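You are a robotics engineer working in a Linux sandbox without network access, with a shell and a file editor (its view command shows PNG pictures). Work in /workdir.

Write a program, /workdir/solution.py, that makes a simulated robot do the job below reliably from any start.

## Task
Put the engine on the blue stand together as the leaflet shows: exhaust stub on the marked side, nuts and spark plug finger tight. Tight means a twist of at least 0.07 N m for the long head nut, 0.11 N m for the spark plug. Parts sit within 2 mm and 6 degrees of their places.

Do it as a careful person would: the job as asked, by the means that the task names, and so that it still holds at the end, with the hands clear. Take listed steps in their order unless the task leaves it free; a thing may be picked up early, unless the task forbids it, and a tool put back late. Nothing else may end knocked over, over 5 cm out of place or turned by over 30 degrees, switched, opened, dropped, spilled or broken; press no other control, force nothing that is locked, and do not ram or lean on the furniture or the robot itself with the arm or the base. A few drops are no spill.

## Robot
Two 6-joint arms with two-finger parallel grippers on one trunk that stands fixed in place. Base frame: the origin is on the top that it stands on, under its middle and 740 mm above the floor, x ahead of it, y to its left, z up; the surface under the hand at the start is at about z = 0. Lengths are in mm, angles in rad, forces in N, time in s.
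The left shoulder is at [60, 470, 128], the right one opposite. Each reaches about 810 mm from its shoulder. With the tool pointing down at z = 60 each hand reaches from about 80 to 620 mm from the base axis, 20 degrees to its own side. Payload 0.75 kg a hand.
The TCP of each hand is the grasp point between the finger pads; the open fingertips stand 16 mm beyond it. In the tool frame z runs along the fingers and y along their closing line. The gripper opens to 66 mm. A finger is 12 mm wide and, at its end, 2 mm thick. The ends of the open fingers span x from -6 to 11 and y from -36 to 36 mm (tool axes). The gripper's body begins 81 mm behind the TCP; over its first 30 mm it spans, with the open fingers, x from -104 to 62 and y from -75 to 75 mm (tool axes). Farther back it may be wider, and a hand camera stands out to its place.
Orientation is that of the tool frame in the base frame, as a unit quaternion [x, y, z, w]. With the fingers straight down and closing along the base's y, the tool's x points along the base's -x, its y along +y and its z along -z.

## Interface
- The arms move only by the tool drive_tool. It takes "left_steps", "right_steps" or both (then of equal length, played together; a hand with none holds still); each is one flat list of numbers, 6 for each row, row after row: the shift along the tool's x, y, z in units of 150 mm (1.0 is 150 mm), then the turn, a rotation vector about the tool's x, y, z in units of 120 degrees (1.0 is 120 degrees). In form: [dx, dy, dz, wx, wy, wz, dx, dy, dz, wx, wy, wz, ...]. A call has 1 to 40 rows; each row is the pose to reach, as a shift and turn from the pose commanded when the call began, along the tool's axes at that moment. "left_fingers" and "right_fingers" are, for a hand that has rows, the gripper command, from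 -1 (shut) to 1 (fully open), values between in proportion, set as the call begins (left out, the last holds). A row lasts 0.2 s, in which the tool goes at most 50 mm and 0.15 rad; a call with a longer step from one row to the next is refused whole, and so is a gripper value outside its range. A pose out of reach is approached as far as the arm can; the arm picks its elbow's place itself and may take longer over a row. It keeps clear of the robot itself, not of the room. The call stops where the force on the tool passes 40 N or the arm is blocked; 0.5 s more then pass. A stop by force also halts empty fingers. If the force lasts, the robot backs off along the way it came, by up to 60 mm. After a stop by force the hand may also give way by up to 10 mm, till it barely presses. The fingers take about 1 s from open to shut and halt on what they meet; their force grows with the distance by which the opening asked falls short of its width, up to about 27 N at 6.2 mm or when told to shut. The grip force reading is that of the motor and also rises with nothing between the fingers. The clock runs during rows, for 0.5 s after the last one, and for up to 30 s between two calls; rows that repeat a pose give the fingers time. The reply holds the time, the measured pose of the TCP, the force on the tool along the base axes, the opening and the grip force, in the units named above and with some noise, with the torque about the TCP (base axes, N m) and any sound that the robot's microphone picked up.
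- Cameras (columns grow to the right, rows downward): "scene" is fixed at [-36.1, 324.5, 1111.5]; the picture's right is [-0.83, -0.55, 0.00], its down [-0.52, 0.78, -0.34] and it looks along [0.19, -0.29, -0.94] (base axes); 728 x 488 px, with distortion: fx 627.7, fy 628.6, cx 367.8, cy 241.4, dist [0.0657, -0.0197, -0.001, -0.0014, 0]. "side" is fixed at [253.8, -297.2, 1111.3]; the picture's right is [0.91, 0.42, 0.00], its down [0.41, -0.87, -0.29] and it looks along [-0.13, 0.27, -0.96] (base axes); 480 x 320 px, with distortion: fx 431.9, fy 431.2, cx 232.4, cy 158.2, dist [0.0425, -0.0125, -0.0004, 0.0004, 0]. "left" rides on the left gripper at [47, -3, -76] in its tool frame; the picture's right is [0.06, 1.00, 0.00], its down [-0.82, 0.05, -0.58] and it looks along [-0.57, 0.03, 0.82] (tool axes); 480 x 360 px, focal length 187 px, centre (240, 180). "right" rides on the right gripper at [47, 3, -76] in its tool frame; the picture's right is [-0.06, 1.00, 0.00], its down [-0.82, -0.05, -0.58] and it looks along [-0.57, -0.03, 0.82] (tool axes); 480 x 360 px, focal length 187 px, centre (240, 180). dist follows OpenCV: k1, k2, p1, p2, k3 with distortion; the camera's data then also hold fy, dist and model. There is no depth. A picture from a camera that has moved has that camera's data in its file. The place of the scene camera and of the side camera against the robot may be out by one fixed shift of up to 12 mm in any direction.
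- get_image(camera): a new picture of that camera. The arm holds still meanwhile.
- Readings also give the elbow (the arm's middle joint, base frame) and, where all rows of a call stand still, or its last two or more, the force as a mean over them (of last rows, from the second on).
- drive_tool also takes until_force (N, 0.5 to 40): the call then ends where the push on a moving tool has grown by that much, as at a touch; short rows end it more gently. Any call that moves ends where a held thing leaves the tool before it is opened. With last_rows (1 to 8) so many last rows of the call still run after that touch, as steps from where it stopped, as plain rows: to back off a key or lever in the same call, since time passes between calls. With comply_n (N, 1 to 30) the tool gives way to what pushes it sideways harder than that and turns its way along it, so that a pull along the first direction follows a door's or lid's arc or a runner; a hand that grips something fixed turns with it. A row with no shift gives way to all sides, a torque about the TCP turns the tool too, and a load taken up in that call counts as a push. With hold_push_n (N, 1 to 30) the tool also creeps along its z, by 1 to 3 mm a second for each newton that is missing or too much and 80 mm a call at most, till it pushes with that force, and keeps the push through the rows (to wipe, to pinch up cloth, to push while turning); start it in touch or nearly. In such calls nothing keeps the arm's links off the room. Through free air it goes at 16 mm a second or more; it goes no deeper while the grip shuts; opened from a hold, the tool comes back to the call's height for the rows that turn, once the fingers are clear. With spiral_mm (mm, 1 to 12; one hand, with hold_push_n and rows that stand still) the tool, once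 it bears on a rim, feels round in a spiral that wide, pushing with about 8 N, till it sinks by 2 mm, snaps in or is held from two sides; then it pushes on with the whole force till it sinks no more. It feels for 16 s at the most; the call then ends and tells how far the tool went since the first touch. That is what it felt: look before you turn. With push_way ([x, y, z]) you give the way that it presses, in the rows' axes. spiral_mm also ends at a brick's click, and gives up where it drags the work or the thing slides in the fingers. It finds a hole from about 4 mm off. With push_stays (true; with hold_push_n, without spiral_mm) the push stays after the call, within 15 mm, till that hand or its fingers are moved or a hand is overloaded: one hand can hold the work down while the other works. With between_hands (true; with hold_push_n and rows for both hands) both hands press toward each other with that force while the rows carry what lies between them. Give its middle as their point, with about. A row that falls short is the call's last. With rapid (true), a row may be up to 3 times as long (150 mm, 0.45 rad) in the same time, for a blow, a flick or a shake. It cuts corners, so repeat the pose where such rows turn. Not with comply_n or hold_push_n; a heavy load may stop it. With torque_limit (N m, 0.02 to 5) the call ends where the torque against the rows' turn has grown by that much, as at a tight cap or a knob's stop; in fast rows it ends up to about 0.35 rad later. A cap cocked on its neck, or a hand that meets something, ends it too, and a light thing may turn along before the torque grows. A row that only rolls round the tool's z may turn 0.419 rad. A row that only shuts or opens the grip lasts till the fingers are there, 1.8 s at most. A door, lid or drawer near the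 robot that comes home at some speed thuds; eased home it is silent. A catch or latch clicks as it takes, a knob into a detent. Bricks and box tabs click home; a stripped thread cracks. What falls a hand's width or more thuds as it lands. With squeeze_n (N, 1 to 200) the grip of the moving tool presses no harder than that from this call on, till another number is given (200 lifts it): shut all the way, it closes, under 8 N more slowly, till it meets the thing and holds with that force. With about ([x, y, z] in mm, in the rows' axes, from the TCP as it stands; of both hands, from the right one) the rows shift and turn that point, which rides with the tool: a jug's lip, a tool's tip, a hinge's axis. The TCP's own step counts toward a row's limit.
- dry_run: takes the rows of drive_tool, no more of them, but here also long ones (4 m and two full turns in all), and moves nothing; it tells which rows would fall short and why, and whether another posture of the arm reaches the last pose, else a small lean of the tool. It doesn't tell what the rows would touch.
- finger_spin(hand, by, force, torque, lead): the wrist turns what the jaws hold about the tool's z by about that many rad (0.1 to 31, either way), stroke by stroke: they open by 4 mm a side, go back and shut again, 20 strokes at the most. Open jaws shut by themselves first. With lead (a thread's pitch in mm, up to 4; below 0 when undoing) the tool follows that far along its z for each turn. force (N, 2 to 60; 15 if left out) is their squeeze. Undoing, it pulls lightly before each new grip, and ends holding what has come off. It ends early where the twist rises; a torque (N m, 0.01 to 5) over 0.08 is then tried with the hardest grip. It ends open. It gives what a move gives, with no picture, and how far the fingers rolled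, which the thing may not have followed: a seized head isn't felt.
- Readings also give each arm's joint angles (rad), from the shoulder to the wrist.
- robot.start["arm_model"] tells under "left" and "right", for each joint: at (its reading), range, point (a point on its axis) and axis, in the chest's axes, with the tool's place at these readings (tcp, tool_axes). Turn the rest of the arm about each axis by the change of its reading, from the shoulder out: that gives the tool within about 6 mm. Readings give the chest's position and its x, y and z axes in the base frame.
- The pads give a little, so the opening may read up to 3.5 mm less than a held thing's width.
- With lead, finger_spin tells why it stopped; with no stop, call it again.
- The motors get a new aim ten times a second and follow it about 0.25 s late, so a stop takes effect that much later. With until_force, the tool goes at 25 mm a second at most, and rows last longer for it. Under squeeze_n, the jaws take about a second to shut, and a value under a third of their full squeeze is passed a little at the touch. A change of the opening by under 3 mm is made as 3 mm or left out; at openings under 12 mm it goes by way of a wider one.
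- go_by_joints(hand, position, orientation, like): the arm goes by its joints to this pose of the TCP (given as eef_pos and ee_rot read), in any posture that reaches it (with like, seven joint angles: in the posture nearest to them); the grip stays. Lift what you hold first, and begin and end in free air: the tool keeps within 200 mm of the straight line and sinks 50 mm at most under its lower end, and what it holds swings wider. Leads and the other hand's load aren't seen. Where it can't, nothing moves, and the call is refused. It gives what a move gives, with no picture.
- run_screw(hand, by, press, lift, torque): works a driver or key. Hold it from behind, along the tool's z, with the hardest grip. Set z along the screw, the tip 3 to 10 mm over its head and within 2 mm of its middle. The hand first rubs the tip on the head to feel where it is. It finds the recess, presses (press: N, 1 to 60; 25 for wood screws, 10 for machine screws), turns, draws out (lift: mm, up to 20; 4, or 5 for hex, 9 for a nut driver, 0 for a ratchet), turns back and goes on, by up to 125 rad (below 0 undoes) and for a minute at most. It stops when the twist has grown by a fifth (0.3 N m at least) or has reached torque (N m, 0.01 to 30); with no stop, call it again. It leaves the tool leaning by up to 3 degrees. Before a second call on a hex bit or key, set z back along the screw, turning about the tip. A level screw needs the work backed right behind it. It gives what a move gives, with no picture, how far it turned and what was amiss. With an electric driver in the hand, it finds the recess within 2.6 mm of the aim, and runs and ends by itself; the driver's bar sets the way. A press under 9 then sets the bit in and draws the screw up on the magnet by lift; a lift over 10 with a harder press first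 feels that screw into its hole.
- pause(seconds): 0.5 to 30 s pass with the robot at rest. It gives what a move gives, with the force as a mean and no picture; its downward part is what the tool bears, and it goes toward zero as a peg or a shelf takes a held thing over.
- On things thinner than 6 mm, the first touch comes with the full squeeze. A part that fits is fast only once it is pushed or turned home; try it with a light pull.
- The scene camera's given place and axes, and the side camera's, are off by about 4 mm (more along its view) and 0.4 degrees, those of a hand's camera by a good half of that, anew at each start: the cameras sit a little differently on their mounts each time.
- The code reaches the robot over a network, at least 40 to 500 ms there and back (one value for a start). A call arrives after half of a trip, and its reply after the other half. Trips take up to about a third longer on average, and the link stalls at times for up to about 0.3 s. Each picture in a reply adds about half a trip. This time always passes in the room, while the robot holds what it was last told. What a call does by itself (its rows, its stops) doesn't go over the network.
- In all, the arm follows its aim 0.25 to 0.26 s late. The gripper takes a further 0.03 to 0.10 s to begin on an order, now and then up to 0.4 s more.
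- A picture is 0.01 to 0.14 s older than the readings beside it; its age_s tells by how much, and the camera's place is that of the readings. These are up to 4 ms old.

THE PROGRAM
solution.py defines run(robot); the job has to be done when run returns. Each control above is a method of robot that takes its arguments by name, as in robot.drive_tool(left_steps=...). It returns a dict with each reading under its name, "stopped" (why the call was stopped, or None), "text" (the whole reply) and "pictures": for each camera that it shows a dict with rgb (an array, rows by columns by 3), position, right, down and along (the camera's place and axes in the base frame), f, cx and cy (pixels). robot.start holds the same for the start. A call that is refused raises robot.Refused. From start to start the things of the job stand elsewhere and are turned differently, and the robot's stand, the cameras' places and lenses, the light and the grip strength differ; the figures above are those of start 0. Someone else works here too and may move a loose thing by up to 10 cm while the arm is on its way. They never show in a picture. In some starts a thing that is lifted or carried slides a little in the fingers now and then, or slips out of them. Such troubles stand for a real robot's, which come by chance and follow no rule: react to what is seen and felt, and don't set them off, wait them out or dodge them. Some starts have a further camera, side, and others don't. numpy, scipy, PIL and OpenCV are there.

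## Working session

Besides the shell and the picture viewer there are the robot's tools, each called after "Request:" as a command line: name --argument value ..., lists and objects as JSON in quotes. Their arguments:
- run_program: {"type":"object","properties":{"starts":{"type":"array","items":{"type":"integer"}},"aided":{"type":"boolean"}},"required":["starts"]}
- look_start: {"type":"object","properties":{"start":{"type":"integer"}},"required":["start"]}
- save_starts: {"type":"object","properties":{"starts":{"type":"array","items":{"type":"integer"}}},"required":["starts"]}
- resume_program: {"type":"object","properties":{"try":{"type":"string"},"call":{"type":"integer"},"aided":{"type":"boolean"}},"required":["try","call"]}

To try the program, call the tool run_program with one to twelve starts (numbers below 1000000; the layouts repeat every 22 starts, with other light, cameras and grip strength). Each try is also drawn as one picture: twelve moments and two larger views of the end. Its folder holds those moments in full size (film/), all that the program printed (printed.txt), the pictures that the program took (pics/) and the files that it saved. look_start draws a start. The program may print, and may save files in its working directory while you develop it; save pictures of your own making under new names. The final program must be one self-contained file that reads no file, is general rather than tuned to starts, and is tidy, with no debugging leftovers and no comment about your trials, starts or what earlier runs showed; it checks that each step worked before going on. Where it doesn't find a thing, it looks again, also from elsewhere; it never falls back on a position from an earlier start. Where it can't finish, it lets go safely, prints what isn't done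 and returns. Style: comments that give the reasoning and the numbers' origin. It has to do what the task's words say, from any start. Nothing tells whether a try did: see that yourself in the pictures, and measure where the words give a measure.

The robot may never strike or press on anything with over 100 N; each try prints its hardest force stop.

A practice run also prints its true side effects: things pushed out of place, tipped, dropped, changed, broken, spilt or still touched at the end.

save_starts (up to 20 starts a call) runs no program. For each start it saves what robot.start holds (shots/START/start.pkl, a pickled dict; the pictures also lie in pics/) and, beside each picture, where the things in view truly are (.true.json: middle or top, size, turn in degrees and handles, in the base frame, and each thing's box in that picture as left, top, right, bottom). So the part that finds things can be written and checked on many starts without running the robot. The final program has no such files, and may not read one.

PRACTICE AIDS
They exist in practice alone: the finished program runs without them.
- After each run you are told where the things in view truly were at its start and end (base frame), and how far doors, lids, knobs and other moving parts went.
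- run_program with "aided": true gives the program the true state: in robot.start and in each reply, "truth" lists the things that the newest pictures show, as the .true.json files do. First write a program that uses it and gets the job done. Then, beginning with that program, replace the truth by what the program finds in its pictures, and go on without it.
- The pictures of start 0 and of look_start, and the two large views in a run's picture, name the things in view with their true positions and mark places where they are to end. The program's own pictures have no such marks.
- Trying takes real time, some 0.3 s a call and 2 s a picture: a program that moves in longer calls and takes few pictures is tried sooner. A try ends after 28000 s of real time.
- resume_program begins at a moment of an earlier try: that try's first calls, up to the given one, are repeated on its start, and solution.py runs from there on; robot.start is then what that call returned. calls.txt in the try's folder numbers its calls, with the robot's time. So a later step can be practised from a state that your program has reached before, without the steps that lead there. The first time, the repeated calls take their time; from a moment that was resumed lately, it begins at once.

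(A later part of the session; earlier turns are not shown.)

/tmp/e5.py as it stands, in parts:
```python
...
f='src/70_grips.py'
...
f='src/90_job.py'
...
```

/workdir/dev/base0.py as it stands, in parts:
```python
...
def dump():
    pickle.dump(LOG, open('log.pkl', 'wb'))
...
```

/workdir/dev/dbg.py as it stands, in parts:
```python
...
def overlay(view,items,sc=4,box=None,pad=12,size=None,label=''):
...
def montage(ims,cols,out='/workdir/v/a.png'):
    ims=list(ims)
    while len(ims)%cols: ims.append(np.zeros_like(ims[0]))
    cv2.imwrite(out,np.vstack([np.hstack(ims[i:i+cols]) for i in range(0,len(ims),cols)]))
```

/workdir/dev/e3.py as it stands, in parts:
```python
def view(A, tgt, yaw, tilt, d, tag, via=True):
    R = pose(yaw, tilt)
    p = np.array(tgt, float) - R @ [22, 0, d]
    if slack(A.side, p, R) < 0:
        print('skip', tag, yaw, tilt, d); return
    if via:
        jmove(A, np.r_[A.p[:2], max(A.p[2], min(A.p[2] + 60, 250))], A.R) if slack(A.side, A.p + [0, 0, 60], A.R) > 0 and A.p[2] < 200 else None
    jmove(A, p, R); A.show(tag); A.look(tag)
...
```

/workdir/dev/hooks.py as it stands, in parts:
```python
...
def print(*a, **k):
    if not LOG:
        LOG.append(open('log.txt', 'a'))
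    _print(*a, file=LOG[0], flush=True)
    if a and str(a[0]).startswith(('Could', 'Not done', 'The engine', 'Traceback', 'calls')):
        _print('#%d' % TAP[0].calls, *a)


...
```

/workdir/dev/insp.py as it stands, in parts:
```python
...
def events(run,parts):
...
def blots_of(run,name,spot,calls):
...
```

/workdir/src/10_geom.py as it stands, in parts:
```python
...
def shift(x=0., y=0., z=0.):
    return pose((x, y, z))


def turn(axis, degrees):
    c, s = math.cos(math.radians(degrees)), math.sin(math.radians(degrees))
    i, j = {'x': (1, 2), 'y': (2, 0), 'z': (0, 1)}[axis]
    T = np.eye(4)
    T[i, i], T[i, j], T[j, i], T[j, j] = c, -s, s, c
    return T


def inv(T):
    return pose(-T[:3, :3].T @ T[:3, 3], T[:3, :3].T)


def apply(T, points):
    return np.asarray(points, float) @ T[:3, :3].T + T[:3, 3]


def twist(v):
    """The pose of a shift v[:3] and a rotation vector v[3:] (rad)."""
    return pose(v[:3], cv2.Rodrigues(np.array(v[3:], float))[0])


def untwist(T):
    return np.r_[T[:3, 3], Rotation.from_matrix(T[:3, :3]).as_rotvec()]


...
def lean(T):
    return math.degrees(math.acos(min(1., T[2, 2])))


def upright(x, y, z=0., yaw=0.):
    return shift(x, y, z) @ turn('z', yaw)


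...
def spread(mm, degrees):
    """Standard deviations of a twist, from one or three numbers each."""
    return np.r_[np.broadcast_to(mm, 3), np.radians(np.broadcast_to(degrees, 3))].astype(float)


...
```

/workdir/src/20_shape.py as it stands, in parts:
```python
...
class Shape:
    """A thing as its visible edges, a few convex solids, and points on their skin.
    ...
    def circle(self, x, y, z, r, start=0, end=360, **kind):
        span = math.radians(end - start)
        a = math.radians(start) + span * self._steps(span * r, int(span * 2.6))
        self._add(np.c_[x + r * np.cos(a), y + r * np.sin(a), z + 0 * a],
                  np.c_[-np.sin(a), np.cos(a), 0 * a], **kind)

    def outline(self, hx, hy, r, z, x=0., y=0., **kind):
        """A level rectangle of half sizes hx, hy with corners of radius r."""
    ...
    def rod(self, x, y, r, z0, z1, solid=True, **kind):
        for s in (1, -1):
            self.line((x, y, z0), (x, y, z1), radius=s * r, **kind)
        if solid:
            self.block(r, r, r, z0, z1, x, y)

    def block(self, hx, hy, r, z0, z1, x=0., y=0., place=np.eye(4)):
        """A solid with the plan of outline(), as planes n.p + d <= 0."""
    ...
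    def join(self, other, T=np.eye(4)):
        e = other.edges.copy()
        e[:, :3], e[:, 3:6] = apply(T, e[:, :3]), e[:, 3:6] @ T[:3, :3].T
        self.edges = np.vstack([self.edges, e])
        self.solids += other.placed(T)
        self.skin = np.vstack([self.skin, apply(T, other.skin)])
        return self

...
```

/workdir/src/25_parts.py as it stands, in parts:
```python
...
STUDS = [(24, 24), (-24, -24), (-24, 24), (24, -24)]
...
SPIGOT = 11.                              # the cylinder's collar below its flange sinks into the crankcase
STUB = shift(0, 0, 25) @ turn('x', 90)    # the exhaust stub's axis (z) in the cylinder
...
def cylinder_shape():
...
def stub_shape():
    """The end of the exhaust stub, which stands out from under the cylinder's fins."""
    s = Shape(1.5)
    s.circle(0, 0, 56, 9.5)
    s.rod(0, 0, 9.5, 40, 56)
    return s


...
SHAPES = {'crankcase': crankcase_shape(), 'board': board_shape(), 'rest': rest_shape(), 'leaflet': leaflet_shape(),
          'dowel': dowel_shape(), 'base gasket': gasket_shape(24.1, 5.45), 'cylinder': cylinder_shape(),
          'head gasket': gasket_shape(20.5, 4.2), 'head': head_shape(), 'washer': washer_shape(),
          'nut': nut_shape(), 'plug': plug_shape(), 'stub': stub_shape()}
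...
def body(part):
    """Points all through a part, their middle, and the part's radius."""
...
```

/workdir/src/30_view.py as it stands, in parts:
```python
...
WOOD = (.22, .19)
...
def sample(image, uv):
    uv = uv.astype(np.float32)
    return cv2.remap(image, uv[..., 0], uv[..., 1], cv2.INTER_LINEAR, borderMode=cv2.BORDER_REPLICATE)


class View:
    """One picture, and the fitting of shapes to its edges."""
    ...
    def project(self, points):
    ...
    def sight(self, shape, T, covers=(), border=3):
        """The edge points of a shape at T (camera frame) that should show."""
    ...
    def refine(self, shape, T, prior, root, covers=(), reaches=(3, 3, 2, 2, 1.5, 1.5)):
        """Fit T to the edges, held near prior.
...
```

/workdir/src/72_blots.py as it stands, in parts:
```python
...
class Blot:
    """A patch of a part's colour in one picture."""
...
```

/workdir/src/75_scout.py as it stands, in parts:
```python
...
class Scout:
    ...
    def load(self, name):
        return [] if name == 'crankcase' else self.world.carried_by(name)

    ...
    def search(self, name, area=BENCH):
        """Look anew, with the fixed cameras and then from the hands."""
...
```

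```bash
cd /workdir/dev; cat > cy1.py <<'EOF'
from insp import *
import pickle
out=[]
for i,(run,name,spot,calls,p,tilt,yaw) in enumerate(e for r in (32,) for e in events(int(r),['cylinder','head'])):
    B=blots_of(run,name,spot,calls)
    if not B: continue
    print(i,run,name,calls,len(B),p,tilt,yaw,flush=True)
    out.append(dict(i=i,run=run,name=name,spot=spot,calls=calls,p=p,tilt=tilt,yaw=yaw))
pickle.dump(out,open('/tmp/cy_events.pkl','wb'))
EOF
time python3 cy1.py; grep -h "== inspected" ../runs/032_start*/log.txt | grep -i cylinder | head -5; cat show.py | head -40
```

```text
0 32/200 cylinder [147, 149, 151] 3 [311. 317.  46.] 109 -12.0
1 32/200 cylinder [182, 184, 186] 3 [312. 318.  52.] 138 -16.0
2 32/200 cylinder [205, 207, 210] 3 [300. 320.  39.] 180 -5.0
3 32/200 cylinder [237, 239, 242] 3 [305. 305.  39.] 180 -7.0
4 32/200 cylinder [269, 271, 274] 3 [308. 289.  39.] 180 -6.0
5 32/201 head [187, 189, 191] 3 [184. 325.  11.] 0 -115.0
6 32/201 head [210, 212, 214] 3 [215. 151.  11.] 0 -13.0
7 32/202 cylinder [131, 133, 136] 3 [322. 268.  35.] 90 -177.0
8 32/202 cylinder [159, 161, 164] 3 [324. 268.  35.] 90 180.0
9 32/202 cylinder [183, 185, 187] 3 [217. 234.  51.] 90 28.0
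10 32/203 head [185, 187, 189] 3 [332. 127.  11.] 0 -109.0
11 32/205 cylinder [135, 137, 139] 3 [220. 156.  39.] 180 46.0
12 32/205 cylinder [185, 187, 189] 3 [239. 144.  39.] 180 72.0
13 32/205 cylinder [209, 211, 214] 3 [308. 147.  44.] 175 144.0
14 32/207 head [316, 318, 321] 3 [325. 378.  11.] 180 -1.0
15 32/207 head [347, 349, 351, 353, 355] 2 [313. 380.  11.] 180 -3.0
16 32/207 head [372, 374, 377] 3 [313. 380.  11.] 180 -3.0
17 32/207 head [395, 397, 399] 3 [226. 358.  46.] 90 3.0
18 32/207 head [407, 409, 411] 3 [226. 358.  46.] 90 3.0
19 32/207 head [428, 430, 433] 3 [224. 361.  11.] 0 -1.0
20 32/207 head [472, 474, 476] 3 [203. 314.  11.] 0 -39.0
21 32/207 head [497, 499, 501] 3 [317. 175.  12.] 1 -155.0
22 32/214 cylinder [147, 149, 154] 3 [96. 21. 56.] 140 -73.0
23 32/216 head [307, 309, 311] 3 [295. 180.  11.] 0 -115.0
24 32/217 cylinder [166, 168, 171] 3 [235. 454.  35.] 90 101.0
25 32/217 cylinder [208, 210, 212] 3 [230. 506.  35.] 90 93.0
26 32/217 cylinder [248, 250, 253] 3 [233. 501.  35.] 90 98.0
27 32/218 cylinder [101, 103, 106] 3 [304. 346.  39.] 180 -9.0
28 32/218 cylinder [133, 135, 138] 3 [307. 319.  39.] 180 -5.0
29 32/218 cylinder [157, 159, 162] 3 [307. 319.  39.] 180 -5.0
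30 32/218 cylinder [195, 197, 199] 3 [315. 291.  39.] 180 -5.0
31 32/218 cylinder [219, 221, 224] 3 [269. 304.  39.] 180 -18.0
== inspected cylinder True [311.63 312.49  54.08] lean 104 truth ([311.0, 317.0, 46.0], 'tilt', 109, 'yaw', -12.0, 'z', [0.0, 92.0], 'back', 0) call 151
== inspected cylinder False [ 350. -180.    0.] ([312.0, 318.0, 52.0], 'tilt', 138, 'yaw', -16.0, 'z', [0.0, 105.0], 'back', 0) call 174
== inspected cylinder True [304.   314.51  56.27] lean 94 truth ([312.0, 318.0, 52.0], 'tilt', 138, 'yaw', -16.0, 'z', [0.0, 105.0], 'back', 0) call 186
== inspected cylinder True [297.73 309.65  55.86] lean 86 truth ([300.0, 320.0, 39.0], 'tilt', 180, 'yaw', -5.0, 'z', [0.0, 78.0], 'back', 0) call 210
== inspected cylinder True [302.49 293.43  52.01] lean 87 truth ([305.0, 305.0, 39.0], 'tilt', 180, 'yaw', -7.0, 'z', [0.0, 78.0], 'back', 0) call 242
"""show.py run call call ... : overlays of the looks"""
from dbg import *
globals().update(load())
def world_of(rec,after=True):
    class R: start=pickle.load(open('/workdir/shots/0/start.pkl','rb'))
    W=World({s:Arm(R,s) for s in SIDES}); st=rec['before']
    for k in('parent','value','slot','last_q'): setattr(W,k,dict(st[k]))
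    W.cov=st['cov'].astype(float)
    for s,a in W.arms.items(): vars(a).update(st['arms'][s])
    if after: W.value,W.parent=map(dict,rec['after'])
    return W
def view_of(rec):
    return View(dict(rgb=cv2.imdecode(rec['png'],1) if 'png' in rec else rgb_of(rec),f=rec['focal'][0],fy=rec['focal'][1],cx=rec['centre'][0]+.5,cy=rec['centre'][1]+.5,dist=rec['dist'],position=[0,0,0],right=[1,0,0],down=[0,1,0],along=[0,0,1]))
def rgb_of(rec):
    cam=rec['camera'].split()[0]
    fs=sorted(glob.glob('%s/pics/*_%s.png'%(rec['dir'],cam)),key=lambda f:int(os.path.basename(f).split('_')[0]))
    for f in sorted(fs,key=lambda f:abs(int(os.path.basename(f).split('_')[0])-rec['call'])):
        if f not in SUMS: SUMS[f]=int(cv2.imread(f).sum())
        if SUMS[f]==rec['sum']: return cv2.imread(f)[:,:,::-1].copy()
    return np.full((360,480,3),100,np.uint8)
SUMS={}
def looks(run):
    d=glob.glob("/workdir/runs/%03d_*%s"%(int(str(run).split("/")[0]),"start"+run.split("/")[1] if "/" in str(run) else ""))[0]; f=open(d+'/looks.pkl','rb'); out=[]
    while True:
        try: r=pickle.load(f)
        except EOFError: return out
        if isinstance(r,list): return r
        r['dir']=d; out.append(r)
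if __name__=='__main__':
    L=looks(sys.argv[1]); ims=[]; box=eval(os.environ.get('BOX','(140,40,340,240)')); size=int(os.environ.get('SZ',480)); raw=os.environ.get('RAW')
    for rec in L:
        if len(sys.argv)==2 or str(rec['call']) in sys.argv[2:]:
            W=world_of(rec); v=view_of(rec); c=rec['camera']
            items=[(W.shape(n,o),inv(W.where(c))@W.where(n),W.covers(c,[n]+o)) for n,o,s in rec['seen'] if W.parent.get(n,1)]
            lab='%d '%rec['call']+' '.join('%s %.2f'%(n[:5],s) for n,o,s in rec['seen'][1:])
            if raw!='only': ims.append(overlay(v,items,box=box,size=size,label=lab))
            if raw: ims.append(overlay(v,[],box=box,size=size,label=lab))
    montage(ims,min(len(ims),1920//size))
real	0m48.271s
user	1m31.689s
sys	0m1.298s
```

```bash
cd /workdir/dev; cat > cy2.py <<'EOF'
from insp import *
import pickle
ev=pickle.load(open('/tmp/cy_events.pkl','rb'))
data={}
for e in ev:
    B=blots_of(e['run'],e['name'],e['spot'],e['calls'])
    data[e['i']]=dict(e,blots=[dict(rgb=b.view.rgb,focal=b.view.focal,centre=b.view.centre,back=b.back,covers=b.covers,pixels=b.pixels,spot=b.spot,eye=b.eye,way=b.way,area=b.area,call=b.call) for b in B])
pickle.dump(data,open('/tmp/cy_data.pkl','wb'))
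ims=[]
for i in (2,7,9,11,0,24):
    for b in data[i]['blots']:
        c=np.median(b['pixels'],0); x,y=int(np.clip(c[0]-80,0,320)),int(np.clip(c[1]-70,0,200))
        im=cv2.resize(np.ascontiguousarray(b['rgb'][y:y+140,x:x+160,::-1]),None,fx=2,fy=2,interpolation=cv2.INTER_CUBIC)
        cv2.putText(im,'%d %d'%(i,b['call']),(4,16),0,.5,(0,255,255),1); ims.append(im)
montage(ims,6)
EOF
time python3 cy2.py
```

```text
real	0m49.135s
user	1m33.508s
sys	0m1.296s
```

View /workdir/v/a.png

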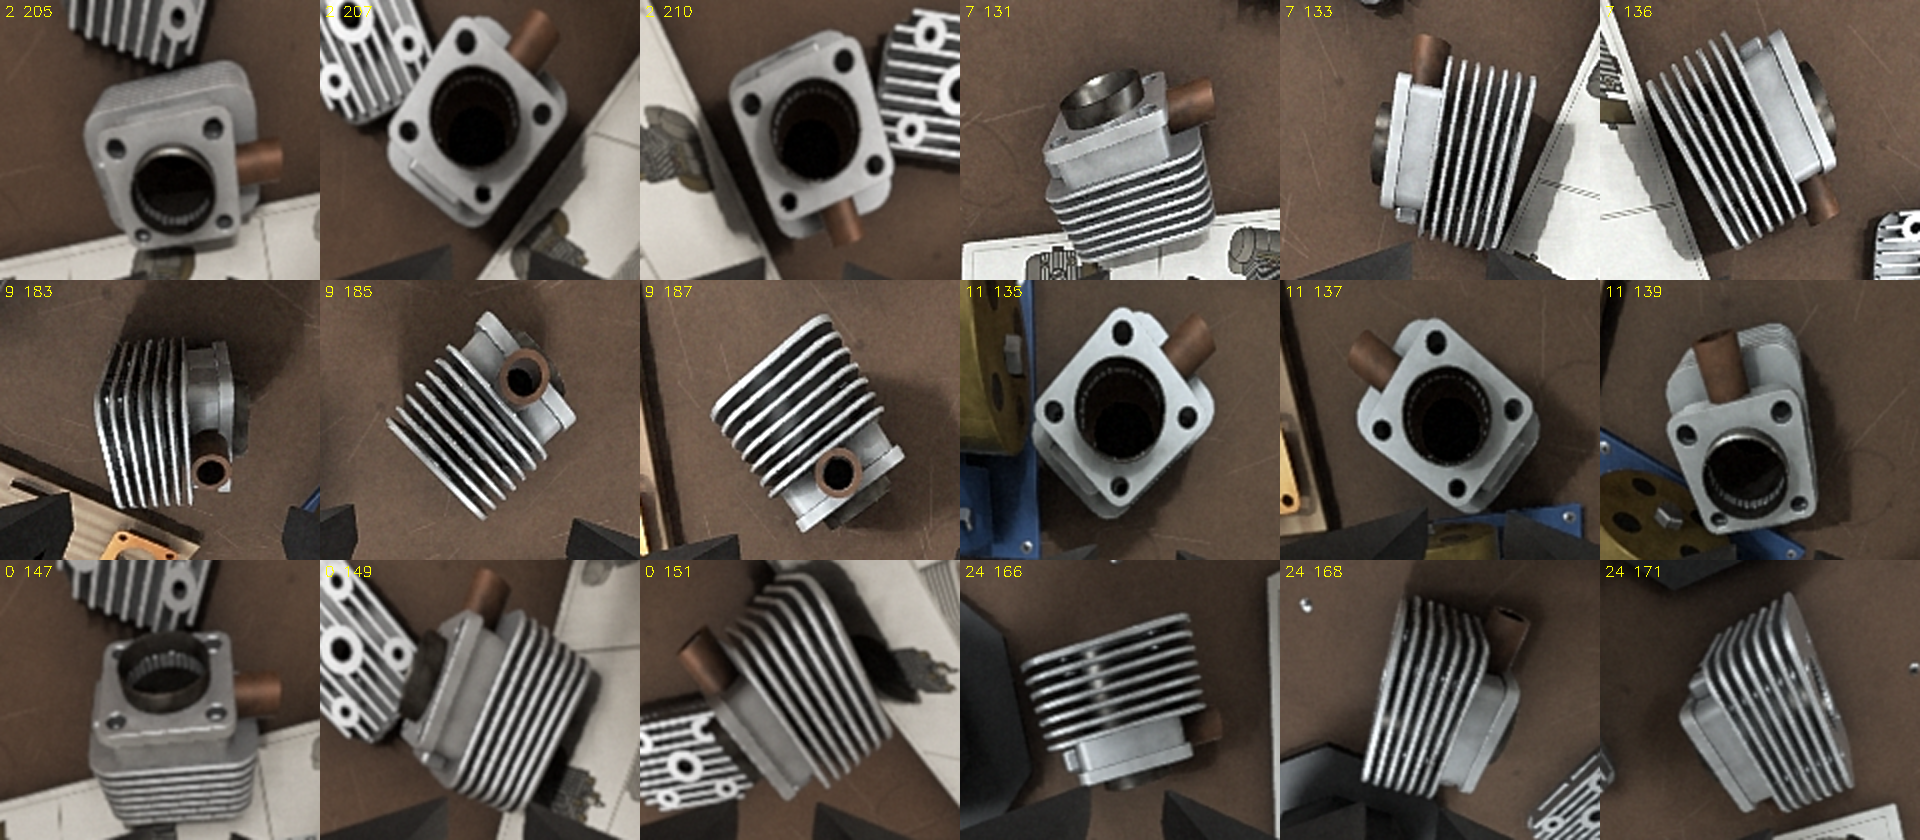

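```bash
cd /workdir/dev; cat > cy3.py <<'EOF'
from dbg import *
globals().update(load())
import pickle,copy,time,sys
data=pickle.load(open('/tmp/cy_data.pkl','rb'))
def blots(i):
    out=[]
    for d in data[i]['blots']:
        b=Blot.__new__(Blot); vars(b).update(d); b.part=data[i]['name']
        b.view=View(dict(rgb=d['rgb'],f=d['focal'][0],fy=d['focal'][1],cx=d['centre'][0]+.5,cy=d['centre'][1]+.5,position=[0,0,0],right=[1,0,0],down=[0,1,0],along=[0,0,1]))
        out.append(b)
    return out
def tumbled_shape(thick=3.,first=33.):
    s=cylinder_shape()
    pitch=(78-thick-first)/6
    for k in range(7):
        s.outline(35,46,14.5,first+pitch*k,sign=1,weight=.3)
        if k<6: s.outline(35,46,14.5,first+pitch*k+thick,sign=-1,weight=.3)
    s.outline(33,33,8,SPIGOT,weight=.5)
    s.outline(33,33,8,SPIGOT+6,weight=.5)
    s.rod(0,0,23,0,SPIGOT,solid=False)
    s.circle(0,0,SPIGOT,23,sign=1)
    s.join(stub_shape(),STUB)
    return s
FULL={'cylinder':tumbled_shape(),'head':SHAPES['head']}
def joint(B,shape,T,rounds=((5,4,3),(3,2,2),(2,1.5,1.5))):
    for reaches in rounds:
        root=np.diag(1/spread(4,5))
        fits=[b.view.refine(shape,b.back@T,b.back@T,root,b.covers,reaches) for b in B]
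        T=T@twist(np.linalg.solve(sum(f[2]-.9*root@root for f in fits),sum(f[2]@untwist(inv(b.back@T)@f[0]) for f,b in zip(fits,B))))
    root=np.diag(1/spread(1,.7))
    sh=[b.view.refine(shape,b.back@T,b.back@T,root,b.covers,(2,1.5))[1] for b in B]
    N=[b.view.sight(shape,b.back@T,b.covers)[4].sum() for b in B]
    return T,np.array(sh),np.array(N)
def crossing(B,ways=None):
    across=[np.eye(3)-.998*np.outer(w,w) for w in ways or [b.way for b in B]]
    return across
def hypo(B,part):
    shape=FULL[part]; _,middle,radius=body(part)
    across=crossing(B); point=np.linalg.solve(sum(across),sum(A@b.spot for A,b in zip(across,B)))
    sparse=Shape().join(shape); sparse.edges=shape.edges[::1+len(shape.edges)//500]
    C=[]
    for b in B:
        c=copy.copy(b.view); c.slopes=[cv2.dilate(m,np.ones((5,5))) for m in b.view.slopes]; C.append(c)
    tries=[]
    rests=[turn('x',a) for a in range(0,360,18)]+[turn('y',a) for a in range(0,360,18) if a%180]
    for rest in rests:
        for yaw in range(0,360,10):
            T=upright(*point,yaw)@rest@shift(*-middle)
            r=[c.search(sparse,b.back@T,16,(),120) for c,b in zip(C,B)]
            tries.append((sum(x[0] for x in r),T,[x[1] for x in r]))
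    tries.sort(key=lambda t:-t[0])
    out=[]
    for sc,T,bys in tries[:30]:
        pts=[]
        for b,by in zip(B,bys):
            X=apply(b.back,point); pts.append(apply(inv(b.back),X+np.r_[by/b.view.focal*X[2],0]))
        p=np.linalg.solve(sum(across),sum(A@q for A,q in zip(across,pts)))
        out.append((sc,shift(*(p-point))@T))
    return out
if __name__=='__main__':
  for i in map(int,sys.argv[1:]):
    B=blots(i); part=data[i]['name']; t0=time.time(); H=hypo(B,part); t1=time.time()
    R=[(sc,*joint(B,FULL[part],T)) for sc,T in H]
    print(i,part,'truth',data[i]['p'],data[i]['tilt'],'%.0fs %.0fs'%(t1-t0,time.time()-t1))
    order=sorted(range(len(R)),key=lambda k:-R[k][2].mean())
    for k in order[:4]:
        sc,T,sh,N=R[k]; print('   rank',k,'%.2f'%sc,(apply(T,body(part)[1])-data[i]['p']).round(1),'lean %.0f'%lean(T),T[2,:3].round(2),sh.round(2),N.round())
    pickle.dump(R,open('/tmp/cy_R%d.pkl'%i,'wb'))
EOF
export OMP_NUM_THREADS=1 OPENBLAS_NUM_THREADS=1; (python3 cy3.py 2 7 9 > /tmp/a.txt &  python3 cy3.py 11 0 24 > /tmp/b.txt; wait); cat /tmp/a.txt /tmp/b.txt
```

```text
2 cylinder truth [300. 320.  39.] 180 9s 43s
   rank 11 1.22 [ 1.  -1.   1.6] lean 179 [-0.01 -0.01 -1.  ] [0.48 0.5  0.51] [554. 409. 385.]
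   rank 22 1.20 [  0.3 -10.9   1.6] lean 179 [ 0.01 -0.   -1.  ] [0.45 0.47 0.46] [557. 400. 383.]
   rank 27 1.18 [  0.2 -10.9   1.6] lean 179 [ 0.01  0.01 -1.  ] [0.45 0.47 0.46] [561. 401. 393.]
   rank 3 1.33 [ -1.   -1.1 -18.7] lean 3 [ 0.05 -0.    1.  ] [0.27 0.45 0.45] [550. 359. 380.]
7 cylinder truth [322. 268.  35.] 90 9s 40s
   rank 0 1.61 [-3.5  2.9  1.3] lean 90 [ 1. -0.  0.] [0.72 0.76 0.77] [501. 304. 315.]
   rank 2 1.56 [-3.1 -6.8  1.2] lean 90 [-1.  0.  0.] [0.69 0.76 0.73] [506. 295. 314.]
   rank 1 1.59 [-3.4 -1.3 -3.1] lean 89 [0.   1.   0.01] [0.45 0.44 0.52] [438. 222. 231.]
   rank 7 1.41 [-3.4 -1.4  6.4] lean 89 [ 0.01 -1.    0.01] [0.43 0.45 0.46] [480. 258. 268.]
9 cylinder truth [217. 234.  51.] 90 9s 41s
   rank 1 1.52 [-1.4  1.7 -6.8] lean 89 [0.02 1.   0.01] [0.76 0.69 0.67] [292. 219. 244.]
   rank 0 1.62 [-0.   0.9  2.9] lean 92 [ 0.02 -1.   -0.03] [0.65 0.69 0.65] [355. 252. 327.]
   rank 10 1.33 [-10.4  11.5  -9.9] lean 91 [-0.02  1.   -0.03] [0.52 0.47 0.46] [281. 248. 219.]
   rank 8 1.35 [-0.7  0.2  8.8] lean 92 [ 1.   -0.04 -0.04] [0.44 0.48 0.52] [363. 300. 461.]
11 cylinder truth [220. 156.  39.] 180 10s 43s
   rank 9 1.32 [ 1.2 -0.1  1.1] lean 179 [ 0.01 -0.   -1.  ] [0.5  0.59 0.56] [561. 362. 654.]
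   rank 2 1.45 [ 1.2 -0.1  1.1] lean 179 [ 0.01 -0.   -1.  ] [0.5  0.58 0.56] [561. 362. 654.]
   rank 4 1.43 [ 8.4 -7.   1.1] lean 179 [-0.01  0.   -1.  ] [0.48 0.56 0.52] [555. 343. 694.]
   rank 13 1.31 [ 8.4 -7.   1.1] lean 179 [-0.01  0.   -1.  ] [0.48 0.56 0.52] [555. 343. 694.]
0 cylinder truth [311. 317.  46.] 109 9s 41s
   rank 1 1.45 [0.5 0.1 0.2] lean 108 [ 0.95 -0.01 -0.32] [0.63 0.62 0.69] [542. 445. 350.]
   rank 0 1.46 [-0.8 -9.9  5.1] lean 108 [-0.95 -0.   -0.32] [0.35 0.55 0.63] [539. 443. 326.]
   rank 5 1.39 [ 2.5 -0.   2.8] lean 105 [ 0.97 -0.02 -0.26] [0.3  0.57 0.59] [520. 430. 340.]
   rank 2 1.42 [ -2.3  -2.9 -13.4] lean 105 [-0.1   0.96 -0.26] [0.26 0.4  0.56] [424. 399. 241.]
24 cylinder truth [235. 454.  35.] 90 9s 41s
   rank 1 1.58 [-1.4 -0.9  3.4] lean 92 [-1.   -0.02 -0.03] [0.77 0.66 0.61] [316. 541. 527.]
   rank 2 1.58 [-11.1  -1.6   3. ] lean 90 [ 1.    0.   -0.01] [0.76 0.64 0.6 ] [302. 523. 547.]
   rank 13 1.37 [-0.5 -4.7  3.3] lean 98 [-0.99  0.06 -0.14] [0.64 0.67 0.66] [397. 342. 522.]
   rank 3 1.51 [-12.6  -2.8  -2.4] lean 92 [ 0.03 -1.   -0.03] [0.62 0.52 0.44] [256. 502. 493.]
```

```bash
cd /workdir/dev; cat > cy4.py <<'EOF'
from cy3 import *
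ims=[]
for i,k in ((7,0),(9,0),(11,9)):
    B=blots(i); T=pickle.load(open('/tmp/cy_R%d.pkl'%i,'rb'))[k][1]
    for b in B:
        root=np.diag(1/spread(3,2)); Tv=b.view.refine(FULL['cylinder'],b.back@T,b.back@T,root,b.covers,(2,2,1.5,1.5))[0]
        im=overlay(b.view,[(FULL['cylinder'],Tv,b.covers)],size=520,pad=6,label=i); ims.append(im)
        X=apply(Tv@STUB,[(0,0,z) for z in (42,47,52)]); uv=b.view.project(X); h=np.dstack(b.view.hues)
        wood=np.median(np.vstack([WOOD,h[np.linalg.norm(h-WOOD,axis=2)<.12]]),0)
        print(i,(sample(h,uv[None])[0]-wood).round(2).tolist())
montage(ims,3)
EOF
python3 cy4.py
```

```text
7 [[0.01, -0.04], [0.05, 0.03], [0.07, 0.03]]
7 [[0.04, 0.01], [0.08, 0.04], [0.05, 0.04]]
7 [[0.09, -0.01], [0.08, 0.04], [0.05, 0.03]]
9 [[0.0, -0.03], [0.03, -0.04], [-0.16, -0.0]]
9 [[-0.08, -0.07], [-0.09, -0.12], [-0.12, -0.15]]
9 [[-0.15, -0.08], [-0.13, -0.08], [-0.11, -0.1]]
11 [[0.05, 0.02], [0.05, -0.0], [0.07, 0.03]]
11 [[0.06, -0.01], [0.02, -0.0], [0.05, 0.02]]
11 [[0.07, 0.02], [0.1, 0.04], [0.06, 0.06]]
```

View /workdir/v/a.png

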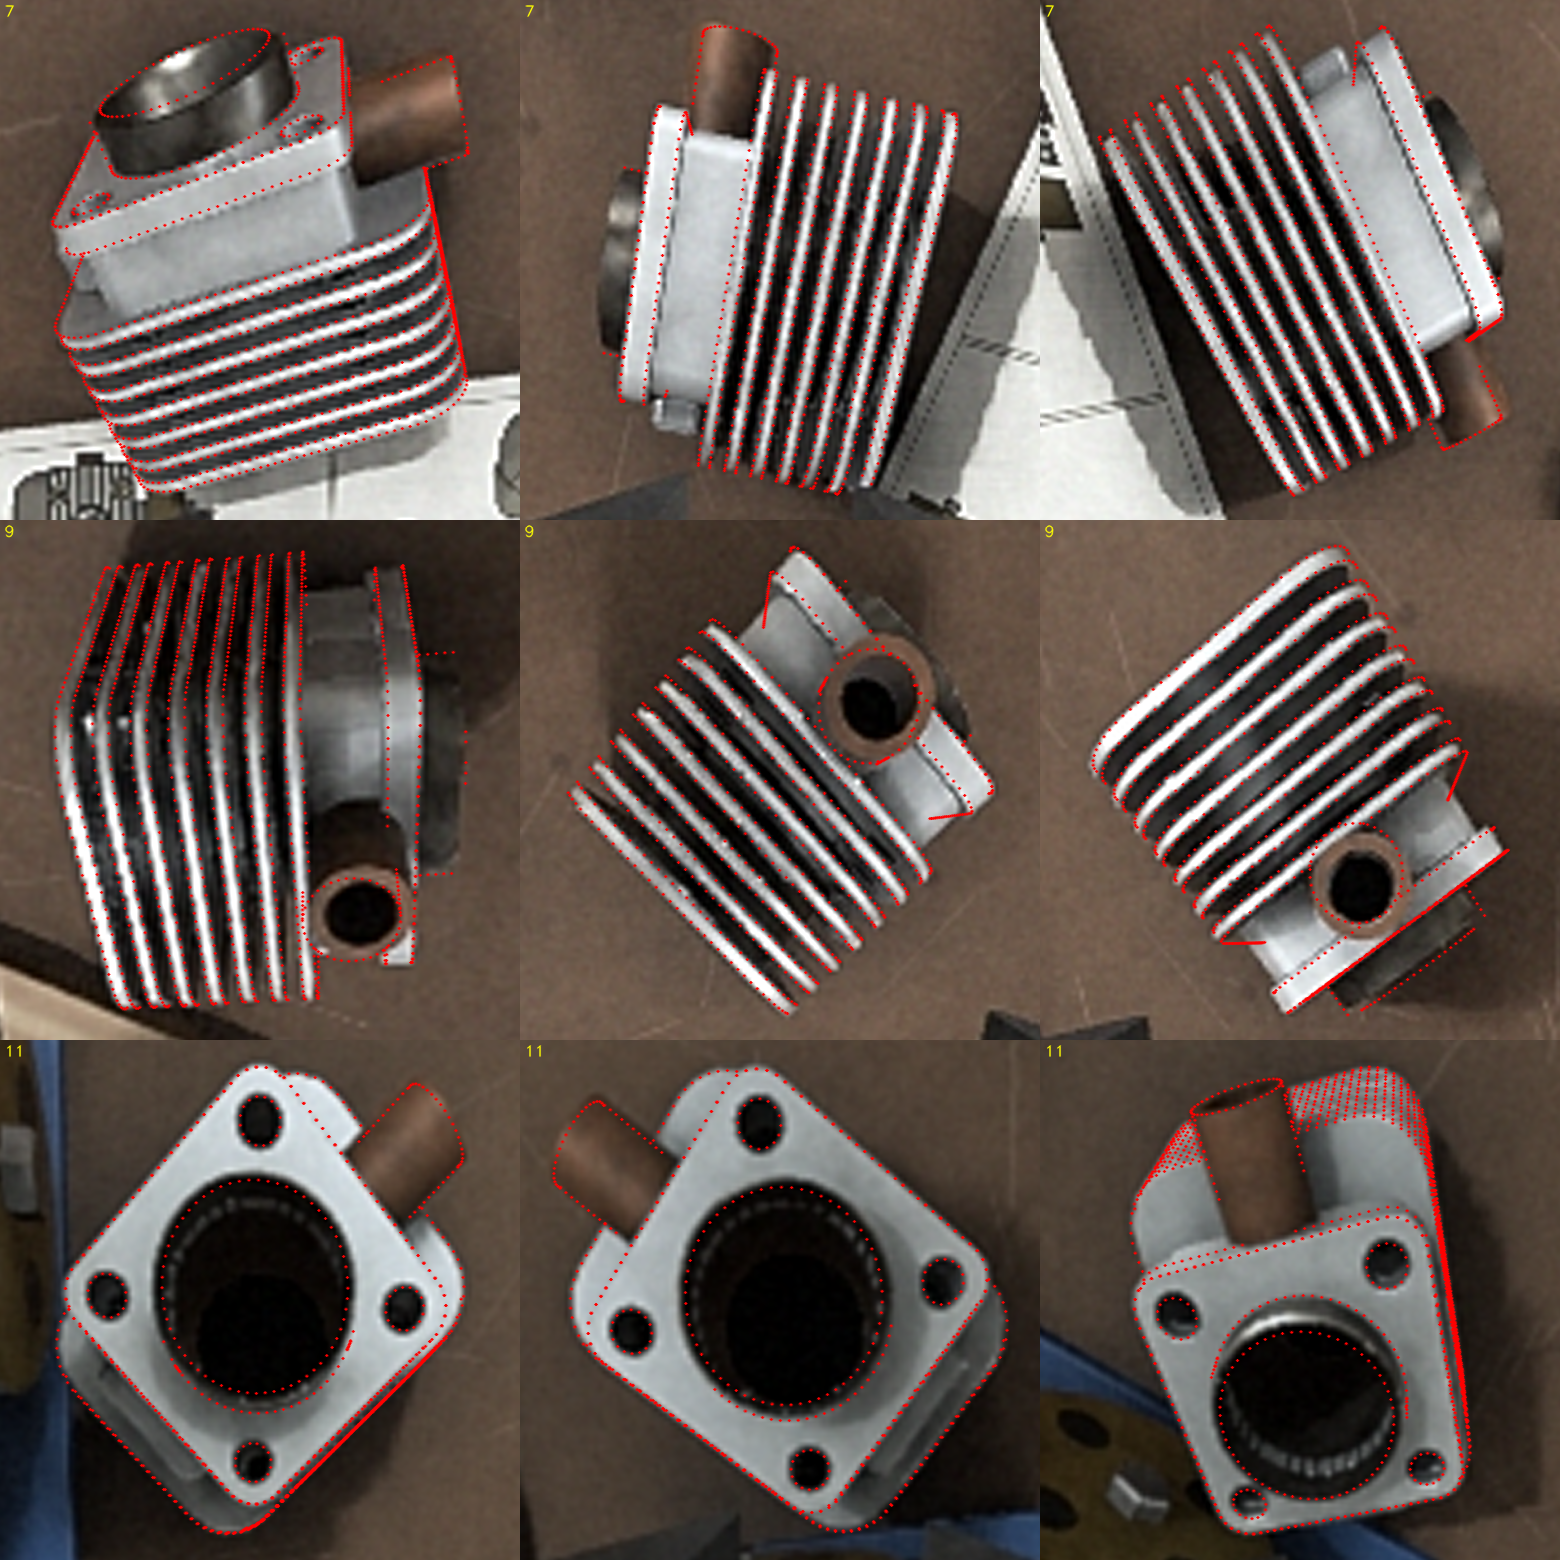

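```bash
cd /workdir/dev; cat > cy5.py <<'EOF'
from cy3 import *
P=dict(first=33.,thick=3.,pitch=7.,sr=23.,sz=0.,stz=25.,str_=9.5,stl=56.,sti=6.3,fl0=11.,fl1=17.,fh=33.)
def make(p):
    s=Shape(2)
    s.outline(35,46,14.5,78)
    s.circle(0,0,78,20,sign=-1)
    for x,y in STUDS:
        s.circle(x,y,78,4.35,sign=-1,weight=2); s.circle(x,y,p['fl0'],4.35,sign=1,weight=2)
    for k in range(7):
        s.outline(35,46,14.5,p['first']+p['pitch']*k,sign=1,weight=.3)
        if k<6: s.outline(35,46,14.5,p['first']+p['pitch']*k+p['thick'],sign=-1,weight=.3)
    s.outline(p['fh'],p['fh'],8,p['fl0']); s.outline(p['fh'],p['fh'],8,p['fl1'],weight=.5)
    s.rod(0,0,p['sr'],p['sz'],p['fl0']); s.circle(0,0,p['sz'],p['sr']); s.circle(0,0,p['fl0'],p['sr'],sign=1)
    s.block(35,46,14.5,p['first'],78); s.block(p['fh'],p['fh'],8,p['fl0'],p['fl1']); s.block(28,28,8,11,33)
    t=Shape(1.5); t.circle(0,0,p['stl'],p['str_']); t.circle(0,0,p['stl'],p['sti'],sign=-1); t.rod(0,0,p['str_'],34,p['stl'])
    return s.join(t,shift(0,0,p['stz'])@turn('x',90))
V=[]
for i,k in ((7,0),(9,0),(11,9),(24,1),(0,1)):
    T=pickle.load(open('/tmp/cy_R%d.pkl'%i,'rb'))[k][1]
    for b in blots(i): V.append([b,b.back@T])
def score(p,keep=False):
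    s=make(p); tot=0
    for v in V:
        b,T=v; T,sh,_=b.view.refine(s,T,T,np.diag(1/spread(3,2)),b.covers,(2,1.5)); tot+=sh
        if keep: v[1]=T
    return tot/len(V)
score(P,True); best=score(P,True); print(best)
for step in (.8,.4):
    for k in P:
        d=step*(.2 if k=='pitch' else 1)
        for sg in (1,-1):
            while True:
                q=dict(P); q[k]+=sg*d; sc=score(q)
                if sc>best+1e-4: P,best=q,sc
                else: break
    best=score(P,True); print(best,{k:round(v,2) for k,v in P.items()},flush=True)
EOF
time python3 cy5.py
```

```text
0.6477106620832361
0.72442338995004 {'first': 33.0, 'thick': 3.0, 'pitch': 7.0, 'sr': 22.2, 'sz': 1.6, 'stz': 23.4, 'str_': 10.3, 'stl': 56.0, 'sti': 7.1, 'fl0': 11.0, 'fl1': 17.8, 'fh': 33.0}
0.7430648513029472 {'first': 33.0, 'thick': 2.6, 'pitch': 7.0, 'sr': 22.2, 'sz': 1.6, 'stz': 23.0, 'str_': 10.3, 'stl': 56.0, 'sti': 7.1, 'fl0': 10.6, 'fl1': 17.4, 'fh': 33.0}
real	1m6.497s
user	1m6.621s
sys	0m0.068s
```

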